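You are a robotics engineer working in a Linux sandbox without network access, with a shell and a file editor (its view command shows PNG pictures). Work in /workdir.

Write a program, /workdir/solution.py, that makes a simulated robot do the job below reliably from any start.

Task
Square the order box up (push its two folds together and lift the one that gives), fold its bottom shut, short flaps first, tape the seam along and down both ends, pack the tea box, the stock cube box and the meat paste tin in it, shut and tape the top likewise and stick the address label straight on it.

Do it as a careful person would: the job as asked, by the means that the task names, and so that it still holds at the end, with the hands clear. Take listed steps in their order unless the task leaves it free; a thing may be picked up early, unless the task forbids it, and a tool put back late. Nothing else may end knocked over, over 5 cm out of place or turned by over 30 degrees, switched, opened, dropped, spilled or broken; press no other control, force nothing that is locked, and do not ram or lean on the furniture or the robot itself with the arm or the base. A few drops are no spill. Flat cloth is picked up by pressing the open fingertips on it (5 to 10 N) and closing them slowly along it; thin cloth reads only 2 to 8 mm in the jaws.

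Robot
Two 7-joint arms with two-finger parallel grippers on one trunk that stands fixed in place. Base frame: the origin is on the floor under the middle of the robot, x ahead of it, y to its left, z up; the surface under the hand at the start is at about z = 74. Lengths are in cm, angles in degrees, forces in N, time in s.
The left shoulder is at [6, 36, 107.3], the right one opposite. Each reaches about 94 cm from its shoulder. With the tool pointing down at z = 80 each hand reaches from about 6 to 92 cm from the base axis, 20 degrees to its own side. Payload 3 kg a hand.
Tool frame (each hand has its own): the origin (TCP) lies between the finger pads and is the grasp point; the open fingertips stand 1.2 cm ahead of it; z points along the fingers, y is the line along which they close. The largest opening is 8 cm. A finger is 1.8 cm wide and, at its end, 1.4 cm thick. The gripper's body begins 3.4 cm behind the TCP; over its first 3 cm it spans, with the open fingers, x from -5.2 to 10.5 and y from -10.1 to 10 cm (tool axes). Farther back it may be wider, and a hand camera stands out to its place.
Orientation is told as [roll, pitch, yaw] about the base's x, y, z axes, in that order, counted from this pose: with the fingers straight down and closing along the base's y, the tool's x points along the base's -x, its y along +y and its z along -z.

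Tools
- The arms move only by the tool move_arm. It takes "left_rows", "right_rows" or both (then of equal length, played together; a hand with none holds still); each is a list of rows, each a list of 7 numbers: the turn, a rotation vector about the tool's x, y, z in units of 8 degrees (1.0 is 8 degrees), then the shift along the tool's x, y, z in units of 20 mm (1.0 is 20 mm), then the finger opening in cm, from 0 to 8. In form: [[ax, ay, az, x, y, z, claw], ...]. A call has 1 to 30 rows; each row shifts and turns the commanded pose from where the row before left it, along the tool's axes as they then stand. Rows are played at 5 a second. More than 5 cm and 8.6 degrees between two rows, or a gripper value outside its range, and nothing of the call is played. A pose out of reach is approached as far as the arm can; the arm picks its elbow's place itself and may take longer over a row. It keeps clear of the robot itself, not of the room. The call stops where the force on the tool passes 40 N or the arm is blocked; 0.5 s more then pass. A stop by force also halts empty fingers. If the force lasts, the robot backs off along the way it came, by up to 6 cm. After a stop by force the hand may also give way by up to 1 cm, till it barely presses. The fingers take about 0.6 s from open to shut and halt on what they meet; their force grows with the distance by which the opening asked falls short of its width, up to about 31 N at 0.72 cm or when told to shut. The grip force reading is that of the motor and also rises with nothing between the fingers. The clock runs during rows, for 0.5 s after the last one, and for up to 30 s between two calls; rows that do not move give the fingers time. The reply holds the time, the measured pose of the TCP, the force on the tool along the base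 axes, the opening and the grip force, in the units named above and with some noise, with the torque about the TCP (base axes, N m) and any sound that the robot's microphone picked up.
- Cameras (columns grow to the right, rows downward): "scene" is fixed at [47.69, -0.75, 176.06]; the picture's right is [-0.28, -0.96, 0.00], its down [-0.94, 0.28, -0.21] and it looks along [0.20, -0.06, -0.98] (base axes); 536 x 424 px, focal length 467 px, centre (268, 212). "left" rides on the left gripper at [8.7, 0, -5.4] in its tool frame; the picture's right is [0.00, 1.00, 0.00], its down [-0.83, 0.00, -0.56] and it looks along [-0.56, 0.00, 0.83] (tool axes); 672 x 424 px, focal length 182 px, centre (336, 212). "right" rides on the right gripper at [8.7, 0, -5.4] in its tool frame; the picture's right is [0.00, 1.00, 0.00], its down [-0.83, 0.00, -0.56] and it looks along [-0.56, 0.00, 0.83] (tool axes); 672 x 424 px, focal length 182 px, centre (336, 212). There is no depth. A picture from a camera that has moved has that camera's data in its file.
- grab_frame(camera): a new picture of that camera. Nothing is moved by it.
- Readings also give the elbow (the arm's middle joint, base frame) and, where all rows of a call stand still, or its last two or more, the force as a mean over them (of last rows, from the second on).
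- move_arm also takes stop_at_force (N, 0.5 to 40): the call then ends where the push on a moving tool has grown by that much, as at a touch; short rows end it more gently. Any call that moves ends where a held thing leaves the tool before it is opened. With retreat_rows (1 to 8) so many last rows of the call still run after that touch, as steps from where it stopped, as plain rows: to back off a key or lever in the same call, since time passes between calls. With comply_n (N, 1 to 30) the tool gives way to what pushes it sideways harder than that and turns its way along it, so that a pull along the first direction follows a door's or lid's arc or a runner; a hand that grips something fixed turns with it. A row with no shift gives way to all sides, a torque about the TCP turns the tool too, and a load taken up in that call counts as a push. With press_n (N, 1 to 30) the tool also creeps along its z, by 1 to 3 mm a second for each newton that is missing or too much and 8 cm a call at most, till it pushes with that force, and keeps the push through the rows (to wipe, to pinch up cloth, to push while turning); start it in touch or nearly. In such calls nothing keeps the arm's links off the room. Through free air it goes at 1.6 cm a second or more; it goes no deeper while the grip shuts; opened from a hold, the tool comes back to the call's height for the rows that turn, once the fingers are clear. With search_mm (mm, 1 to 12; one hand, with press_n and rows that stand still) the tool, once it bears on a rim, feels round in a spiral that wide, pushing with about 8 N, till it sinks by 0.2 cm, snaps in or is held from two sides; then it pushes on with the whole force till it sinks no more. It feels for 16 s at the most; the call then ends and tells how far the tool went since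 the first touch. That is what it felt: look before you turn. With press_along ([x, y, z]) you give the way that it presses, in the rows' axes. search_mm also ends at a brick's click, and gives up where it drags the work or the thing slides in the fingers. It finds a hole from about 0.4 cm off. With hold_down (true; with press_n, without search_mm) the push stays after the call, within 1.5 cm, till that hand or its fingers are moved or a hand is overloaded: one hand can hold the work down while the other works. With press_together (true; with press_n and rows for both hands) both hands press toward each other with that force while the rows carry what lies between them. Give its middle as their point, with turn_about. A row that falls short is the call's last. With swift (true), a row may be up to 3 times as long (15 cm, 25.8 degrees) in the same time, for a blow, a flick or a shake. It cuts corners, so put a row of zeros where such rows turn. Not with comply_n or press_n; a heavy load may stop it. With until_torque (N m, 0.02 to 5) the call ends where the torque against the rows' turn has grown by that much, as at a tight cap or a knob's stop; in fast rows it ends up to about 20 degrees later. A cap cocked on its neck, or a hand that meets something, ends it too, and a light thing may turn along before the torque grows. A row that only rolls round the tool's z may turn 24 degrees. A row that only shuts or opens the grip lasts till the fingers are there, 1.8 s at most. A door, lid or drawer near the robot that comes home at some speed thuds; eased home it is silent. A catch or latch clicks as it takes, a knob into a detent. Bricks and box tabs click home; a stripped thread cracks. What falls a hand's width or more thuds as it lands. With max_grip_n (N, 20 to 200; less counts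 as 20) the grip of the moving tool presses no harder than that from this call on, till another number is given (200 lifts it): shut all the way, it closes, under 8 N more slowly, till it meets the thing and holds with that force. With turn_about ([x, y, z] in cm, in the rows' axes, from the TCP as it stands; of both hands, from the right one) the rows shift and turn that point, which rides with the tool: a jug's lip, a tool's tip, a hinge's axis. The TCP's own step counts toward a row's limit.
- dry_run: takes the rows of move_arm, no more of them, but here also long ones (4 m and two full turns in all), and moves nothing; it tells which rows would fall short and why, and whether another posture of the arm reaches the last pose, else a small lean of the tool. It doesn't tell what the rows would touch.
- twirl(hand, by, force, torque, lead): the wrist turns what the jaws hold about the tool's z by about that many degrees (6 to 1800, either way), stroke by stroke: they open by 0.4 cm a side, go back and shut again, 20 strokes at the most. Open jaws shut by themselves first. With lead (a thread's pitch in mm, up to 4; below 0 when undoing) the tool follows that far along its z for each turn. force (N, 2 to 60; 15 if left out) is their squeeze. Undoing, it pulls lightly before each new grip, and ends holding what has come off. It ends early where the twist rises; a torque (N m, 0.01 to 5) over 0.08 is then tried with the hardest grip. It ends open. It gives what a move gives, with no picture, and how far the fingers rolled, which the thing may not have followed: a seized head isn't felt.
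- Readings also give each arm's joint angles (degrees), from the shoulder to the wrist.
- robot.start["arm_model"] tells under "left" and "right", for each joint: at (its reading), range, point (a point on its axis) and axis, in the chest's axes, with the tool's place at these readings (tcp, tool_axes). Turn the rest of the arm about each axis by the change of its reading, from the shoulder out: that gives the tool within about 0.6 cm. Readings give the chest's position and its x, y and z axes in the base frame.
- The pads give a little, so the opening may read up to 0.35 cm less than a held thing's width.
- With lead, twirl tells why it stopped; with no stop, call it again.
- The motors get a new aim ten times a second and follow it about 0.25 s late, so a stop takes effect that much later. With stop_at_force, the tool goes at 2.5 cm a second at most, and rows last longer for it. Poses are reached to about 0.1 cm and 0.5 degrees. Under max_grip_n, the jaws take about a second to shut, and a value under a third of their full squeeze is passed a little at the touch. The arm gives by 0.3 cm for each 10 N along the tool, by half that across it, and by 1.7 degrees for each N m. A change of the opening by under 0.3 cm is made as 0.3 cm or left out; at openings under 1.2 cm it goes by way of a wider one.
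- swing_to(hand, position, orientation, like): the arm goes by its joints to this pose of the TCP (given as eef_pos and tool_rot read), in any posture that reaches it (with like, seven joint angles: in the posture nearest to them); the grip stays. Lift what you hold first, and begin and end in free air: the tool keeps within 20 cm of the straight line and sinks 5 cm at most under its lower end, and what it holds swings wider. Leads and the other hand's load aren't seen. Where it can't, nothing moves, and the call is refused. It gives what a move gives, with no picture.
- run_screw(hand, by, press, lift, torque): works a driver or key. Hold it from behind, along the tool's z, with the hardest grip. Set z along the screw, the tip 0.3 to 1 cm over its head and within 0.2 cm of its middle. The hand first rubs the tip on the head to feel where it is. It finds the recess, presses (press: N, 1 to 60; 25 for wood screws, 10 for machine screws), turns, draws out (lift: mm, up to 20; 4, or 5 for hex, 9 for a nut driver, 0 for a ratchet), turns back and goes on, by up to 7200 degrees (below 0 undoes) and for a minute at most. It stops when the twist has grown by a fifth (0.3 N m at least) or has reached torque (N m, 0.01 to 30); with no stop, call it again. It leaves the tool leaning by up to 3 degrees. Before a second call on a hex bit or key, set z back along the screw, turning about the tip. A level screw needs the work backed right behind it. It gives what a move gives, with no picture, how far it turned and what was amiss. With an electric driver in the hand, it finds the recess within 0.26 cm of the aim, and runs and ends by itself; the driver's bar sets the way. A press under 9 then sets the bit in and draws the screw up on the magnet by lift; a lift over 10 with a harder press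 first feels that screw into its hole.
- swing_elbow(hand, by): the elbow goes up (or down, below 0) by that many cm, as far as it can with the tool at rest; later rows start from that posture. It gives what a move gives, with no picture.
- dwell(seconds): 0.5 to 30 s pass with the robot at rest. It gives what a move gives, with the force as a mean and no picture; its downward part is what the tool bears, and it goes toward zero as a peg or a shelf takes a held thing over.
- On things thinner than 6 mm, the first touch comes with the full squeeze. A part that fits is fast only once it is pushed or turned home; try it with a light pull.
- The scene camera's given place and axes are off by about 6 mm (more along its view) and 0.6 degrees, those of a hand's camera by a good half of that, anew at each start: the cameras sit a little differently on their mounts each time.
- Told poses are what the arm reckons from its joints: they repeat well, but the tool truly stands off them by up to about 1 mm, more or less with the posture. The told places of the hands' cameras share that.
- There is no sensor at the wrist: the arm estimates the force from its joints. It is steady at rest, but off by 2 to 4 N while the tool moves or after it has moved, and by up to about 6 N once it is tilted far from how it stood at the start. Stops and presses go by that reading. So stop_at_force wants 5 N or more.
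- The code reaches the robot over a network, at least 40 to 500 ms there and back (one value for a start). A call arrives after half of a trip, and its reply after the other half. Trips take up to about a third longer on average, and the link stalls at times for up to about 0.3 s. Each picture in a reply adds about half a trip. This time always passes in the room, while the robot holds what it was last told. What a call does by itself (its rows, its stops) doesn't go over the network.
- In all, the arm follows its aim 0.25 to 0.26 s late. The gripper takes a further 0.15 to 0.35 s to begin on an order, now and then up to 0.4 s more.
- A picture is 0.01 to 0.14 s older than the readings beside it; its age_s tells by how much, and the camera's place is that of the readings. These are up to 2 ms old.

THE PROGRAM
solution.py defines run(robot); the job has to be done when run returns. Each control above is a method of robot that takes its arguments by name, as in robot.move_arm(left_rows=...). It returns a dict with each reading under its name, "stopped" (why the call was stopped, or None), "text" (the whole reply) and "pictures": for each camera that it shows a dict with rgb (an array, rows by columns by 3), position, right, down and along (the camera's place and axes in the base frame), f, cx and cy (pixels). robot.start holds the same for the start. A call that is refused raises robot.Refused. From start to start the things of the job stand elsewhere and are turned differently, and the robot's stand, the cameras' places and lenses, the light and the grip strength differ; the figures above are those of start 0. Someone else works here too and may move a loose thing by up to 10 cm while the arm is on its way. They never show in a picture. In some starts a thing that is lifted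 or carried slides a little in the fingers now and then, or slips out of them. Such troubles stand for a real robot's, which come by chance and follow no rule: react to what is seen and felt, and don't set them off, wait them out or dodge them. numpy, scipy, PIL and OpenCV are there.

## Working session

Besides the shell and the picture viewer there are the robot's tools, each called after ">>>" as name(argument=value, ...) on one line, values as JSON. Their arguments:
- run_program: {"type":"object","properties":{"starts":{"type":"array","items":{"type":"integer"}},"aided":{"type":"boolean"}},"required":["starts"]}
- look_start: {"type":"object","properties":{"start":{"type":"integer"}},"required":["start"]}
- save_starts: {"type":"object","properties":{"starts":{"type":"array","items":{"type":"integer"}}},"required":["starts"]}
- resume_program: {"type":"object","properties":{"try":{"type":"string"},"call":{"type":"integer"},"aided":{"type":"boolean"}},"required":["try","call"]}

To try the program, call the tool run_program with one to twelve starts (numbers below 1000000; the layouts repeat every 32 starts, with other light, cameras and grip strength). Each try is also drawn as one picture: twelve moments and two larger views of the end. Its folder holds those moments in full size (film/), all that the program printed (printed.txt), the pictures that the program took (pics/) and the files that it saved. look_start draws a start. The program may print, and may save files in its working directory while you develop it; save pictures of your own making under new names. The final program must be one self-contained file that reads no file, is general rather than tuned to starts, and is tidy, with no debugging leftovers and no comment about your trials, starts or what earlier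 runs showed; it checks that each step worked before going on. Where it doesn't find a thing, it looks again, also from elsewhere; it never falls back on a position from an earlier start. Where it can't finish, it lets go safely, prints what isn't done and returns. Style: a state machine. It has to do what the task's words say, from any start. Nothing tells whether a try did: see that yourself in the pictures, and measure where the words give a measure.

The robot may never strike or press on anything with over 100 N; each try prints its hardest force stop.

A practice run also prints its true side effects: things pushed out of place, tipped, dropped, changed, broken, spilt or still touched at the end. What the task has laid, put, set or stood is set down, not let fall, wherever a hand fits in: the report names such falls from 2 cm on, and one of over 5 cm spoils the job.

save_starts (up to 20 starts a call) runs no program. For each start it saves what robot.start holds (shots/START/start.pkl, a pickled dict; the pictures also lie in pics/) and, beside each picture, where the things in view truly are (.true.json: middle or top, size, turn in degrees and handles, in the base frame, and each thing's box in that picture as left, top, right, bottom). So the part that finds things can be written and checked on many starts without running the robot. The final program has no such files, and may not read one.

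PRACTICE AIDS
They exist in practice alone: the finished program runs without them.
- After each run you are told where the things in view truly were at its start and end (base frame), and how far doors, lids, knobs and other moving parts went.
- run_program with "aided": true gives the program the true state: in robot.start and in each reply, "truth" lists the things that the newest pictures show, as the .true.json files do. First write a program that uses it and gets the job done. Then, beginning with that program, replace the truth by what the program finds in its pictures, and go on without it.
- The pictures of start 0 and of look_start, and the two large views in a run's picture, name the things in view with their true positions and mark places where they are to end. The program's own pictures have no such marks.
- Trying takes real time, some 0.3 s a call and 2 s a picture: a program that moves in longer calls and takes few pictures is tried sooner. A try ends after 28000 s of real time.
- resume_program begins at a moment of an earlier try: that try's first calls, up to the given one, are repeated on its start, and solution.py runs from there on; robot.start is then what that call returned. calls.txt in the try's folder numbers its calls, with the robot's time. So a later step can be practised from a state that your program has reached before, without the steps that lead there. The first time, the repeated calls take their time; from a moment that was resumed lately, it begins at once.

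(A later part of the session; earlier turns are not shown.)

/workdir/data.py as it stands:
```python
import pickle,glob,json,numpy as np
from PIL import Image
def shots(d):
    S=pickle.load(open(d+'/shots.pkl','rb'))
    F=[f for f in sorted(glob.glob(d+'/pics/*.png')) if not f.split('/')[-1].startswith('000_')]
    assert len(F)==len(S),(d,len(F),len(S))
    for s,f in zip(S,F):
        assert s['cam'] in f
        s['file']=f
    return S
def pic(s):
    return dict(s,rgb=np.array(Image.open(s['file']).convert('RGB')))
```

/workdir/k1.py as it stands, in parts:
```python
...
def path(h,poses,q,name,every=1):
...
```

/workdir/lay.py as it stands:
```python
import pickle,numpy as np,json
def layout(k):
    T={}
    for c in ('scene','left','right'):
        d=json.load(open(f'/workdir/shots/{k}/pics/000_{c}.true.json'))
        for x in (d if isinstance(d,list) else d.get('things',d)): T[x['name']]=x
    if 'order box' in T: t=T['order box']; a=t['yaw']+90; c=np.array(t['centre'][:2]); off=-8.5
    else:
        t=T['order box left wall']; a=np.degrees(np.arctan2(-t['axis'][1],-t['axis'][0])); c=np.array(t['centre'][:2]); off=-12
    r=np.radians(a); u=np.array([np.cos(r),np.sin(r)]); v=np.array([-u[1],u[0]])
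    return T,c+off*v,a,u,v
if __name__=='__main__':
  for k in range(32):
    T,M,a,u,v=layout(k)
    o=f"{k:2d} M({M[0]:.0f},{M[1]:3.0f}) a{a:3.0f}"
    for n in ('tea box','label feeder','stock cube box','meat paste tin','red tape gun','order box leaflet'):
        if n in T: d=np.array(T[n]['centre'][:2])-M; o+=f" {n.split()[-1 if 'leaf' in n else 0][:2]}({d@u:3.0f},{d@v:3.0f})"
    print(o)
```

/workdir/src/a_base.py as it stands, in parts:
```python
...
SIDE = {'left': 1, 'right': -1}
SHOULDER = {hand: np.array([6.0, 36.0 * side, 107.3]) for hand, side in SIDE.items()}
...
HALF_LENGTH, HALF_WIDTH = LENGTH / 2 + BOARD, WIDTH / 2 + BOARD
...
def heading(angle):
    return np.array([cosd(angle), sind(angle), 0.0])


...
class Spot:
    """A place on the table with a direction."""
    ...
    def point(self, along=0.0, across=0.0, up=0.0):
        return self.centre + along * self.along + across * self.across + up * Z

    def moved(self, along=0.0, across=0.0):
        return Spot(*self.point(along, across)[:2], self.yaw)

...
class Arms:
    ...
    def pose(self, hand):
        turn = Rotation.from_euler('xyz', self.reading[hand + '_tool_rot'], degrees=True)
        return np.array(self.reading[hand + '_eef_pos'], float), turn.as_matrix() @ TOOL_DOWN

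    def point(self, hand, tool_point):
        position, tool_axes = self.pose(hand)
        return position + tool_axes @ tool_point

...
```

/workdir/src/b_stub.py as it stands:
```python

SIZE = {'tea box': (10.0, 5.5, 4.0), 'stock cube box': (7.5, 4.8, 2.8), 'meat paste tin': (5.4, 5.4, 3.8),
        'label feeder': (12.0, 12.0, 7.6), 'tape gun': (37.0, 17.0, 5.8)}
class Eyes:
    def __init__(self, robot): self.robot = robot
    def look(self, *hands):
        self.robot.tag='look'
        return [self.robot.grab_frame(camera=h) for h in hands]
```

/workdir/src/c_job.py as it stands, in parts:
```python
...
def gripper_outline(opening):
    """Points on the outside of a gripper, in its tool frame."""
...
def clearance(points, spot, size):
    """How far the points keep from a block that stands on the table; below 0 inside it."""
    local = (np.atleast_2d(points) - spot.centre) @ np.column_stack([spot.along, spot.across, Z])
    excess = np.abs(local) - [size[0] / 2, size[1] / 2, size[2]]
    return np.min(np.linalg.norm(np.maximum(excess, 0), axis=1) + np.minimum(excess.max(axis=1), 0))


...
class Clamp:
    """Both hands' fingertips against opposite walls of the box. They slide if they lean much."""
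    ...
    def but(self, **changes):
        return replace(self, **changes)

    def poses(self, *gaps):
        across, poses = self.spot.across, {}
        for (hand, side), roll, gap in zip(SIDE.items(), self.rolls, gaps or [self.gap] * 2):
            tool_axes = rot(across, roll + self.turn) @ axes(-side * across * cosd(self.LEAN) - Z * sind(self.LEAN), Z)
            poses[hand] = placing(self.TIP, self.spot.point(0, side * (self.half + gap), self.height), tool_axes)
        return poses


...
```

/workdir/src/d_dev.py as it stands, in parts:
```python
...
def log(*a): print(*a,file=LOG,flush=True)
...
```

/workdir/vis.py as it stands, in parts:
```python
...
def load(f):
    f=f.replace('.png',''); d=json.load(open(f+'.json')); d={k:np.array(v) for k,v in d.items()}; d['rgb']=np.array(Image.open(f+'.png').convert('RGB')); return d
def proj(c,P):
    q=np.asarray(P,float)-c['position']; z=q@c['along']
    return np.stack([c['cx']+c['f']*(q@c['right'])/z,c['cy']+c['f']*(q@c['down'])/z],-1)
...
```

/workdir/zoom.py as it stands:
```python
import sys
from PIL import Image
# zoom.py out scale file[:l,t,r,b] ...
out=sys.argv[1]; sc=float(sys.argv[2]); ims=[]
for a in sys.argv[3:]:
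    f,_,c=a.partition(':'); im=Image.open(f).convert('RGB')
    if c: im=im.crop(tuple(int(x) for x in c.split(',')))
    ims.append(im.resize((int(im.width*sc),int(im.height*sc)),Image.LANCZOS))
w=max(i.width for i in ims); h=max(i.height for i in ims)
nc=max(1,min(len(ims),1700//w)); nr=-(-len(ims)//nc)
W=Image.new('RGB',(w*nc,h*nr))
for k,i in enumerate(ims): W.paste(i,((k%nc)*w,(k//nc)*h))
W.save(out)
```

```bash
cd /workdir; cat > chk.py <<'E'
import json,pickle
exec(open('src/a_base.py').read()); exec(open('src/b_stub.py').read()); exec(open('src/c_job.py').read())
from lay import layout
def reach(hand,pose):
    v=SHOULDER[hand]-(pose[0]-20.7*pose[1][:,2]); al=v@pose[1][:,2]
    return 70.5-np.hypot(al,np.sqrt(v@v-al*al)-8.8)
def things(k):
    T,M,a,u,v=layout(k); o={}
    for n in ('tea box','stock cube box','meat paste tin','label feeder'):
        if n in T: o[n]=Spot(*T[n]['centre'][:2],T[n]['yaw'])
    if 'red tape gun' in T:
        t=T['red tape gun']; o['tape gun']=Spot(*(np.array(t['handles'][0])+6.1*heading(t['yaw']))[:2],t['yaw'])
    return Spot(*M,a),o,T
if __name__=='__main__':
  for k in range(32):
    b,th,T=things(k); tube=b.moved(0,-6.5)
    c=Clamp(tube.moved(-1.2),HALF_LENGTH,12.0,rolls=(-55,-25))
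    P=c.but(height=10.7).poses(2,5); Q=c.but(height=29).poses(3,6)
    cl=[min((round(clearance(P[h][0]+gripper_outline(4.5)@P[h][1].T,s,SIZE[n]),1),n[:4]) for n,s in th.items()) for h in SIDE]
    lf=T.get('order box leaflet')
    print(k,'blank %.0f %.0f %.0f'%astuple(b),'reach',[round(min(reach(h,P[h]),reach(h,Q[h]))) for h in SIDE],cl,'gun',np.round(astuple(th['tape gun'])).astype(int).tolist() if 'tape gun' in th else None, lf and (lf['centre'][:2],lf['yaw']))
E
python chk.py | sed 's/np.float64//g'; python -c "
import json
for k in (0,2,7):
  for c in ('scene','left','right'):
    d=json.load(open(f'/workdir/shots/{k}/pics/000_{c}.true.json'))
    for x in (d if isinstance(d,list) else d.get('things',d)):
      if 'order box' not in x['name'] or 'leaf' in x['name']:
        if x['name'] not in ('tea box','stock cube box','meat paste tin','label feeder','address label'): print(k,c,{a:b for a,b in x.items() if a!='box'})
" | cut -c1-260 | head
```

```text
0 blank 66 -11 -7 reach [14, 21] [((4.9), 'labe'), ((2.0), 'meat')] gun None None
1 blank 73 -5 -3 reach [10, 13] [((2.9), 'tea '), ((0.8), 'tape')] gun [82, -47, 4] None
2 blank 68 -4 12 reach [21, 7] [((4.0), 'tea '), ((2.9), 'stoc')] gun None None
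3 blank 60 -14 6 reach [22, 15] [((4.4), 'tea '), ((0.8), 'meat')] gun [63, -61, -5] None
4 blank 62 -17 13 reach [20, 7] [((3.8), 'tea '), ((0.0), 'tape')] gun [61, -59, -5] None
5 blank 72 -5 9 reach [16, 5] [((1.7), 'labe'), ((0.0), 'tape')] gun [78, -48, -2] None
6 blank 63 1 -4 reach [20, 24] [((7.3), 'labe'), ((2.7), 'meat')] gun None ([94.9, -5.9], -84.0)
7 blank 71 -17 7 reach [11, 3] [((3.4), 'tea '), ((2.4), 'stoc')] gun None None
8 blank 74 -19 0 reach [6, 6] [((3.7), 'labe'), ((1.4), 'meat')] gun None None
9 blank 69 -2 3 reach [17, 12] [((3.3), 'tea '), ((0.0), 'tape')] gun [68, -42, -4] None
10 blank 64 -9 0 reach [19, 18] [((3.7), 'labe'), ((0.8), 'meat')] gun [64, -52, 10] None
11 blank 63 -12 -1 reach [18, 18] [((6.3), 'labe'), ((1.0), 'meat')] gun None None
12 blank 57 -21 5 reach [20, 15] [((3.8), 'tea '), ((2.3), 'tape')] gun [67, -66, 10] None
13 blank 68 1 0 reach [17, 16] [((3.7), 'labe'), ((0.8), 'meat')] gun None None
14 blank 66 5 -2 reach [19, 20] [((3.1), 'tea '), ((2.6), 'meat')] gun None None
15 blank 74 -4 0 reach [11, 10] [((3.7), 'labe'), ((1.0), 'tape')] gun [74, -47, 10] None
16 blank 73 -22 15 reach [9, -6] [((6.7), 'tea '), ((-1.2), 'tape')] gun [68, -59, -2] None
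17 blank 61 -22 -4 reach [14, 17] [((4.0), 'tea '), ((2.3), 'tape')] gun [62, -67, 17] None
18 blank 68 -11 5 reach [16, 10] [((3.5), 'tea '), ((2.3), 'tape')] gun [73, -57, 21] None
19 blank 74 -9 -0 reach [10, 9] [((3.7), 'labe'), ((1.2), 'meat')] gun None None
20 blank 68 -20 10 reach [14, 3] [((3.8), 'tea '), ((3.3), 'stoc')] gun None None
21 blank 68 -4 0 reach [16, 15] [((3.7), 'labe'), ((1.0), 'tape')] gun [69, -47, 10] None
22 blank 66 -9 6 reach [19, 12] [((6.3), 'labe'), ((1.8), 'stoc')] gun [66, -55, 19] None
23 blank 67 -20 7 reach [13, 6] [((4.3), 'tea '), ((0.8), 'meat')] gun [65, -66, 13] None
24 blank 62 -3 12 reach [26, 12] [((4.9), 'tea '), ((1.8), 'stoc')] gun [68, -52, 26] None
25 blank 64 -14 -0 reach [17, 16] [((3.2), 'tea '), ((0.8), 'meat')] gun [64, -57, 10] None
26 blank 64 -4 -0 reach [20, 20] [((3.7), 'labe'), ((1.8), 'meat')] gun None None
27 blank 66 -10 18 reach [21, 2] [((11.7), 'tea '), ((2.2), 'meat')] gun None None
28 blank 68 -12 -11 reach [10, 22] [((4.0), 'labe'), ((1.6), 'meat')] gun [70, -60, 9] None
29 blank 72 -11 0 reach [11, 10] [((0.2), 'labe'), ((2.3), 'tape')] gun [75, -56, 9] None
30 blank 60 -9 -14 reach [16, 31] [((7.8), 'labe'), ((2.0), 'meat')] gun None None
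31 blank 64 2 6 reach [24, 16] [((4.1), 'labe'), ((2.3), 'stoc')] gun [64, -47, 10] None
```

```bash
cd /workdir; cat > col.py <<'E'
import cv2,numpy as np,glob,json
from vis import load,proj
from chk import things,heading,Spot
def chroma(rgb):
    L=np.log(cv2.GaussianBlur(rgb.astype(np.float32),(0,0),0.8)+6)
    c=np.dstack([L[...,0]-L[...,1],L[...,1]-L[...,2]])
    g=np.median(c[390:].reshape(-1,2),0); g0=g.copy()
    for _ in range(2):
        m=np.linalg.norm(c-g,axis=2)<0.1; g=np.median(c[m],0)
    return c-g,L.mean(2)-np.median(L.mean(2)[m]),g,g0
rows={}
for k in range(32):
    b,th,T=things(k)
    for cam in ('left','right'):
        p=load(f'shots/{k}/pics/000_{cam}'); c,l,g,g0=chroma(p['rgb'])
        rows.setdefault('cast',[]).append([*g,0]); rows.setdefault('cast-g0',[]).append([*(g-g0),0])
        P={'card':b.point(3,-6,1),'table':b.point(15.5,0,0)}
        for n,h,a,cc in (('tea box',4,4.3,2),('stock cube box',2.8,3,1.6),('meat paste tin',3.8,0,0),('label feeder',7.5,5,3)):
            if n in th: P[n]=th[n].point(a,cc,h) if n!='label feeder' else th[n].point(5,2,h)
        if 'tape gun' in th: P['handle']=th['tape gun'].point(-6,0,4); P['roll']=th['tape gun'].point(6.9,6.9,5.3); P['hub']=th['tape gun'].point(6.9,3.5,5.6)
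        for n,x in P.items():
            u,v=proj(p,x).astype(int)
            if 0<u<670 and 0<v<260 and (x-p['position'])@p['along']>0: rows.setdefault(n,[]).append([*c[v,u],l[v,u]])
np.set_printoptions(precision=2,suppress=True,linewidth=200)
for n,r in rows.items():
    r=np.array(r); print(n,len(r),*[np.percentile(r[:,i],[3,20,50,80,97]) for i in range(3)])
E
python col.py; python - <<'E'
import sys; sys.path.insert(0,'/workdir')
import os; os.chdir('/workdir')
from data import *
S=shots('runs/062_start0')
print([(i,s['cam'][0],s['tag'].replace('thing:','').replace('box:','')) for i,s in enumerate(S)][12:])
E
```

```text
cast 64 [-0.05 -0.02  0.    0.03  0.07] [-0.04 -0.01  0.03  0.07  0.09] [0. 0. 0. 0. 0.]
cast-g0 64 [-0.02 -0.01 -0.01 -0.01 -0.  ] [-0.01 -0.    0.    0.    0.01] [0. 0. 0. 0. 0.]
card 61 [0.2  0.21 0.21 0.22 0.23] [0.29 0.3  0.3  0.31 0.33] [-0.46 -0.38 -0.33 -0.27 -0.22]
table 48 [-0.    0.    0.02  0.09  0.17] [-0.01 -0.    0.02  0.1   0.2 ] [-0.27 -0.22 -0.16 -0.08 -0.02]
tea box 53 [-0.64 -0.52 -0.39 -0.25 -0.1 ] [0.02 0.09 0.11 0.13 0.16] [-0.92 -0.63 -0.46 -0.22 -0.01]
stock cube box 52 [0.11 0.35 0.41 0.44 0.48] [0.07 0.42 0.61 0.74 0.94] [-0.53 -0.25 -0.14 -0.04  0.08]
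label feeder 30 [-0.08 -0.06 -0.06 -0.05 -0.03] [-0.1  -0.09 -0.08 -0.07 -0.02] [-0.92 -0.84 -0.75 -0.69 -0.64]
meat paste tin 45 [0.04 0.1  0.11 0.12 0.13] [0.28 0.37 0.39 0.41 0.44] [-0.48 -0.3  -0.    0.17  0.55]
roll 23 [0.38 0.4  0.41 0.61 0.76] [0.26 0.43 0.57 0.62 0.73] [-1.07 -0.52 -0.33 -0.29 -0.24]
hub 21 [0.8  0.83 0.94 0.98 1.13] [0.02 0.05 0.06 0.09 0.11] [-0.88 -0.71 -0.47 -0.41 -0.31]
handle 21 [0.78 0.85 0.92 0.96 0.98] [0.04 0.05 0.07 0.09 0.1 ] [-1.14 -0.59 -0.5  -0.39 -0.32]
[(12, 'l', 'flat:0'), (13, 'r', 'flat:0'), (14, 'l', 'flat:0'), (15, 'r', 'flat:0'), (16, 'l', 'lying:0'), (17, 'r', 'lying:0'), (18, 'l', 'open:0'), (19, 'r', 'open:0'), (20, 'l', 'short flaps shut:0'), (21, 'r', 'short flaps shut:0'), (22, 'l', 'short flaps shut:0'), (23, 'r', 'short flaps shut:0'), (24, 'l', 'long flaps ajar:0'), (25, 'r', 'long flaps ajar:0'), (26, 'r', 'tape gun'), (27, 'r', 'tape gun'), (28, 'r', 'tape gun'), (29, 'r', 'tape gun'), (30, 'r', 'tape gun'), (31, 'l', 'shut:0'), (32, 'r', 'shut:0'), (33, 'l', 'open:1'), (34, 'r', 'open:1'), (35, 'r', 'stock cube box'), (36, 'r', 'stock cube box'), (37, 'r', 'stock cube box'), (38, 'l', 'open:1'), (39, 'r', 'open:1'), (40, 'r', 'meat paste tin'), (41, 'r', 'meat paste tin'), (42, 'r', 'meat paste tin'), (43, 'l', 'open:1'), (44, 'r', 'open:1'), (45, 'l', 'tea box'), (46, 'l', 'tea box'), (47, 'l', 'tea box'), (48, 'l', 'open:1'), (49, 'r', 'open:1'), (50, 'l', 'open:1'), (51, 'r', 'open:1'), (52, 'l', 'short flaps shut:1'), (53, 'r', 'short flaps shut:1'), (54, 'l', 'long flaps ajar:1'), (55, 'r', 'long flaps ajar:1'), (56, 'r', 'tape gun'), (57, 'r', 'tape gun'), (58, 'r', 'tape gun'), (59, 'r', 'tape gun'), (60, 'r', 'tape gun'), (61, 'l', 'shut:1'), (62, 'r', 'shut:1'), (63, 'l', 'label'), (64, 'l', 'shut:1'),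 (65, 'r', 'shut:1'), (66, 'l', 'shut:1'), (67, 'r', 'shut:1'), (68, 'l', 'shut:1'), (69, 'r', 'shut:1')]
```

```bash
cd /workdir; cat > mont.py <<'E'
import sys,cv2,numpy as np
from data import *
def mont(ims,out='v/a.png',nc=4,sc=1.0):
    ims=[cv2.resize(i,None,fx=sc,fy=sc,interpolation=cv2.INTER_AREA if sc<1 else cv2.INTER_CUBIC) for i in ims]
    h=max(i.shape[0] for i in ims); w=max(i.shape[1] for i in ims); nr=-(-len(ims)//nc)
    W=np.zeros((h*nr,w*nc,3),np.uint8)
    for k,i in enumerate(ims): W[k//nc*h:k//nc*h+i.shape[0],k%nc*w:k%nc*w+i.shape[1]]=i
    cv2.imwrite(out,W[...,::-1])
if __name__=='__main__':
    S=shots(sys.argv[1]); ims=[]
    for i in map(int,sys.argv[2].split(',')):
        im=pic(S[i])['rgb'][:380].copy(); cv2.putText(im,f"{i} {S[i]['tag'][-18:]}",(5,370),0,.7,(255,255,0),2); ims.append(im)
    mont(ims,nc=int(sys.argv[3]),sc=float(sys.argv[4]))
E
python mont.py runs/062_start0 14,15,16,17,18,19,21,23,25,26,27,28,29,31,33,34,35,36,37,40,41,45,46,47 4 0.62
```

```text
(no output)
```

View /workdir/v/a.png

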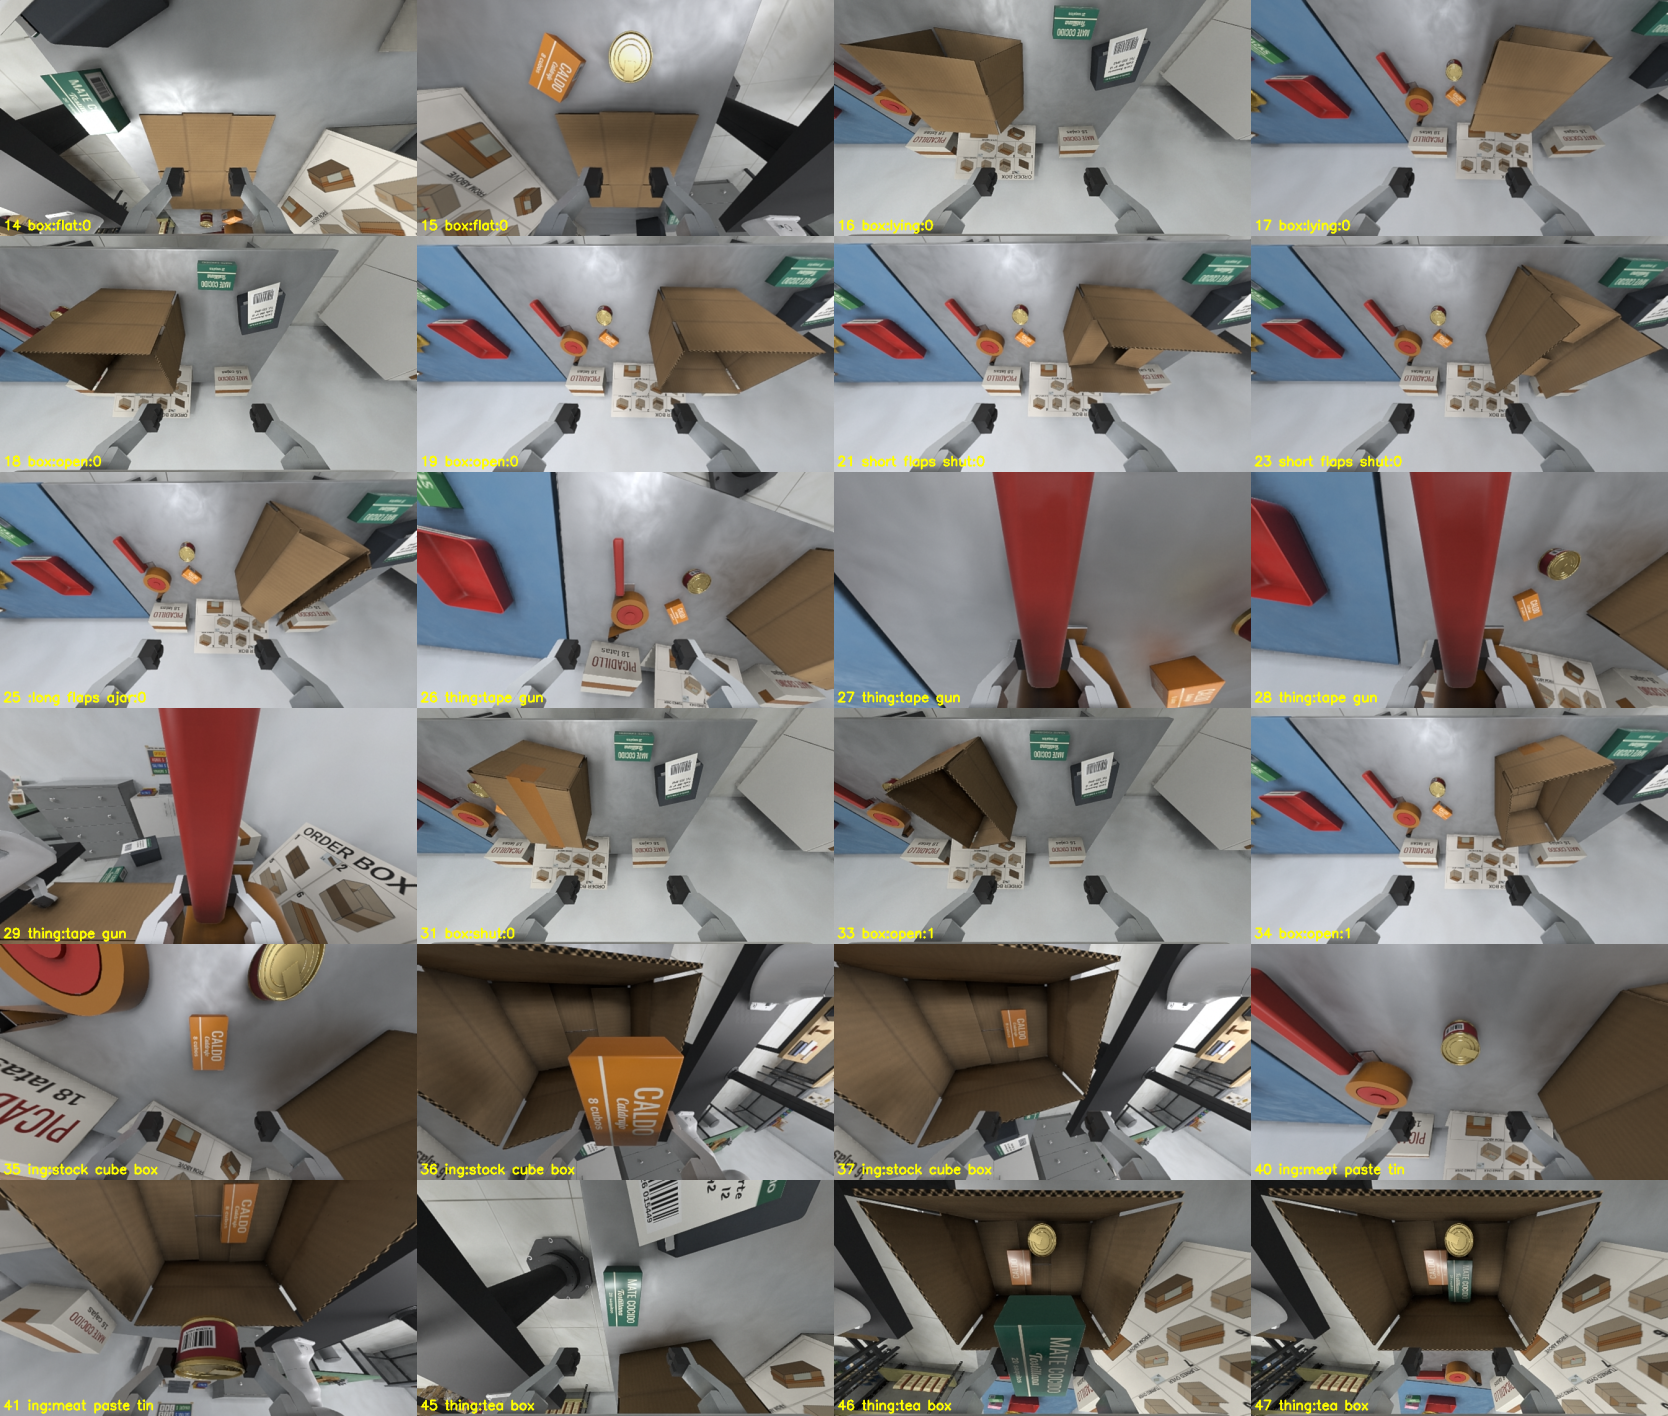

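```bash
cd /workdir; cat > inhand.py <<'E'
import sys,glob,numpy as np
from data import *
from scipy.spatial.transform import Rotation
for d in sorted(sum((glob.glob('runs/'+a+'*') for a in sys.argv[1:]),[])):
    o=[]
    for i,s in enumerate(shots(d)):
        n=s['tag'][6:]; h=s['cam']; L=s['last']
        if not s['tag'].startswith('thing') or n=='label' or L[h+'_width']>{'tape gun':2.6,'stock cube box':5}.get(n,5.7): continue
        t=[x for x in s['truth'] if x['name'].endswith(n)]
        if not t: o.append(n[:4]+'?'); continue
        t=t[0]; R=Rotation.from_euler('xyz',L[h+'_tool_rot'],degrees=True).as_matrix()@np.diag([-1,1,-1.])
        f=lambda p:str(np.round((np.array(p)-L[h+'_eef_pos'])@R,1).tolist()).replace(' ','')
        o.append(f"{n[:4]}{f(t['centre'])}"+(f(t['handles'][0]) if 'handles' in t else f"t{t['tilt']}"))
    print(d[5:],*o)
E
python inhand.py 062; python zoom.py v/a.png 3 runs/062_start0/pics/$(ls runs/062_start0/pics | grep right.png | sed -n 5p):0,0,330,230 $(python -c "
from data import *
S=shots('runs/062_start0'); print(S[26]['file']+':230,60,430,290', S[63]['file']+':230,0,450,260')"); python mont.py runs/062_start0 3,5,7,9,11,2 3 0.8; cp v/a.png v/b.png;  python zoom.py v/a.png 2.6 $(python -c "
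from data import *
S=shots('runs/062_start0'); print(S[3]['file']+':220,0,440,260',S[26]['file']+':230,40,450,300', S[63]['file']+':230,0,450,260')"); python -c "
from PIL import Image; print(Image.open('v/a.png').size)"
```

```text
062_start0 tape[-3.3,1.7,-0.1][6.2,-0.0,-0.1] tape[-3.2,1.7,-0.1][6.1,-0.1,-0.2] tape[-3.2,1.8,-0.1][6.1,0.0,-0.1] tape[-3.2,1.7,0.0][6.1,-0.0,-0.1] stoc[2.8,-0.0,0.7]t20 meat[-0.3,-0.1,1.6]t0 tea [-0.6,0.1,1.7]t0 tape[-3.2,1.7,0.0][6.1,-0.0,0.0] tape[-3.2,1.7,0.1][6.2,0.0,0.0] tape[-3.2,1.8,-0.0][6.2,-0.0,-0.0] tape[-3.2,1.7,0.0][6.1,0.0,-0.0]
062_start15 tape[-3.3,1.8,-0.0][6.1,-0.0,-0.0] tape[-3.2,1.8,0.0][6.1,0.1,-0.0] tape[-3.3,1.7,0.0][6.1,-0.1,-0.0] tape[-3.3,1.7,0.0][6.0,0.0,-0.1]
062_start16
062_start29 tape[-3.2,1.7,0.1][6.2,0.0,0.1] tape[-3.3,1.7,0.0][6.1,0.0,-0.1] tape[-3.3,1.7,0.1][6.2,-0.1,-0.0] tape[-3.2,1.7,0.2][6.2,-0.1,0.2] stoc[2.8,0.0,0.7]t20 meat[-0.3,-0.0,1.4]t0
062_start3 tape[-3.2,1.7,-0.0][6.0,0.0,-0.1] tape[-3.3,1.7,0.0][6.1,-0.0,-0.1] tape[-3.3,1.8,-0.0][6.1,0.0,-0.0] tape[-3.3,1.7,0.1][6.1,0.0,-0.1] stoc[2.9,-0.1,0.7]t20 meat[-0.3,-0.1,1.5]t0 tea [-0.3,-0.0,1.7]t0
062_start5 tape[-3.3,1.7,0.1][6.0,-0.0,0.1] tape[-3.3,1.7,0.1][6.1,-0.0,0.0] tape[-3.3,1.7,0.0][6.1,0.0,0.1] tape[-3.3,1.7,0.1][6.0,-0.0,0.1] stoc[2.7,0.0,0.7]t20
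(1144, 1352)
```

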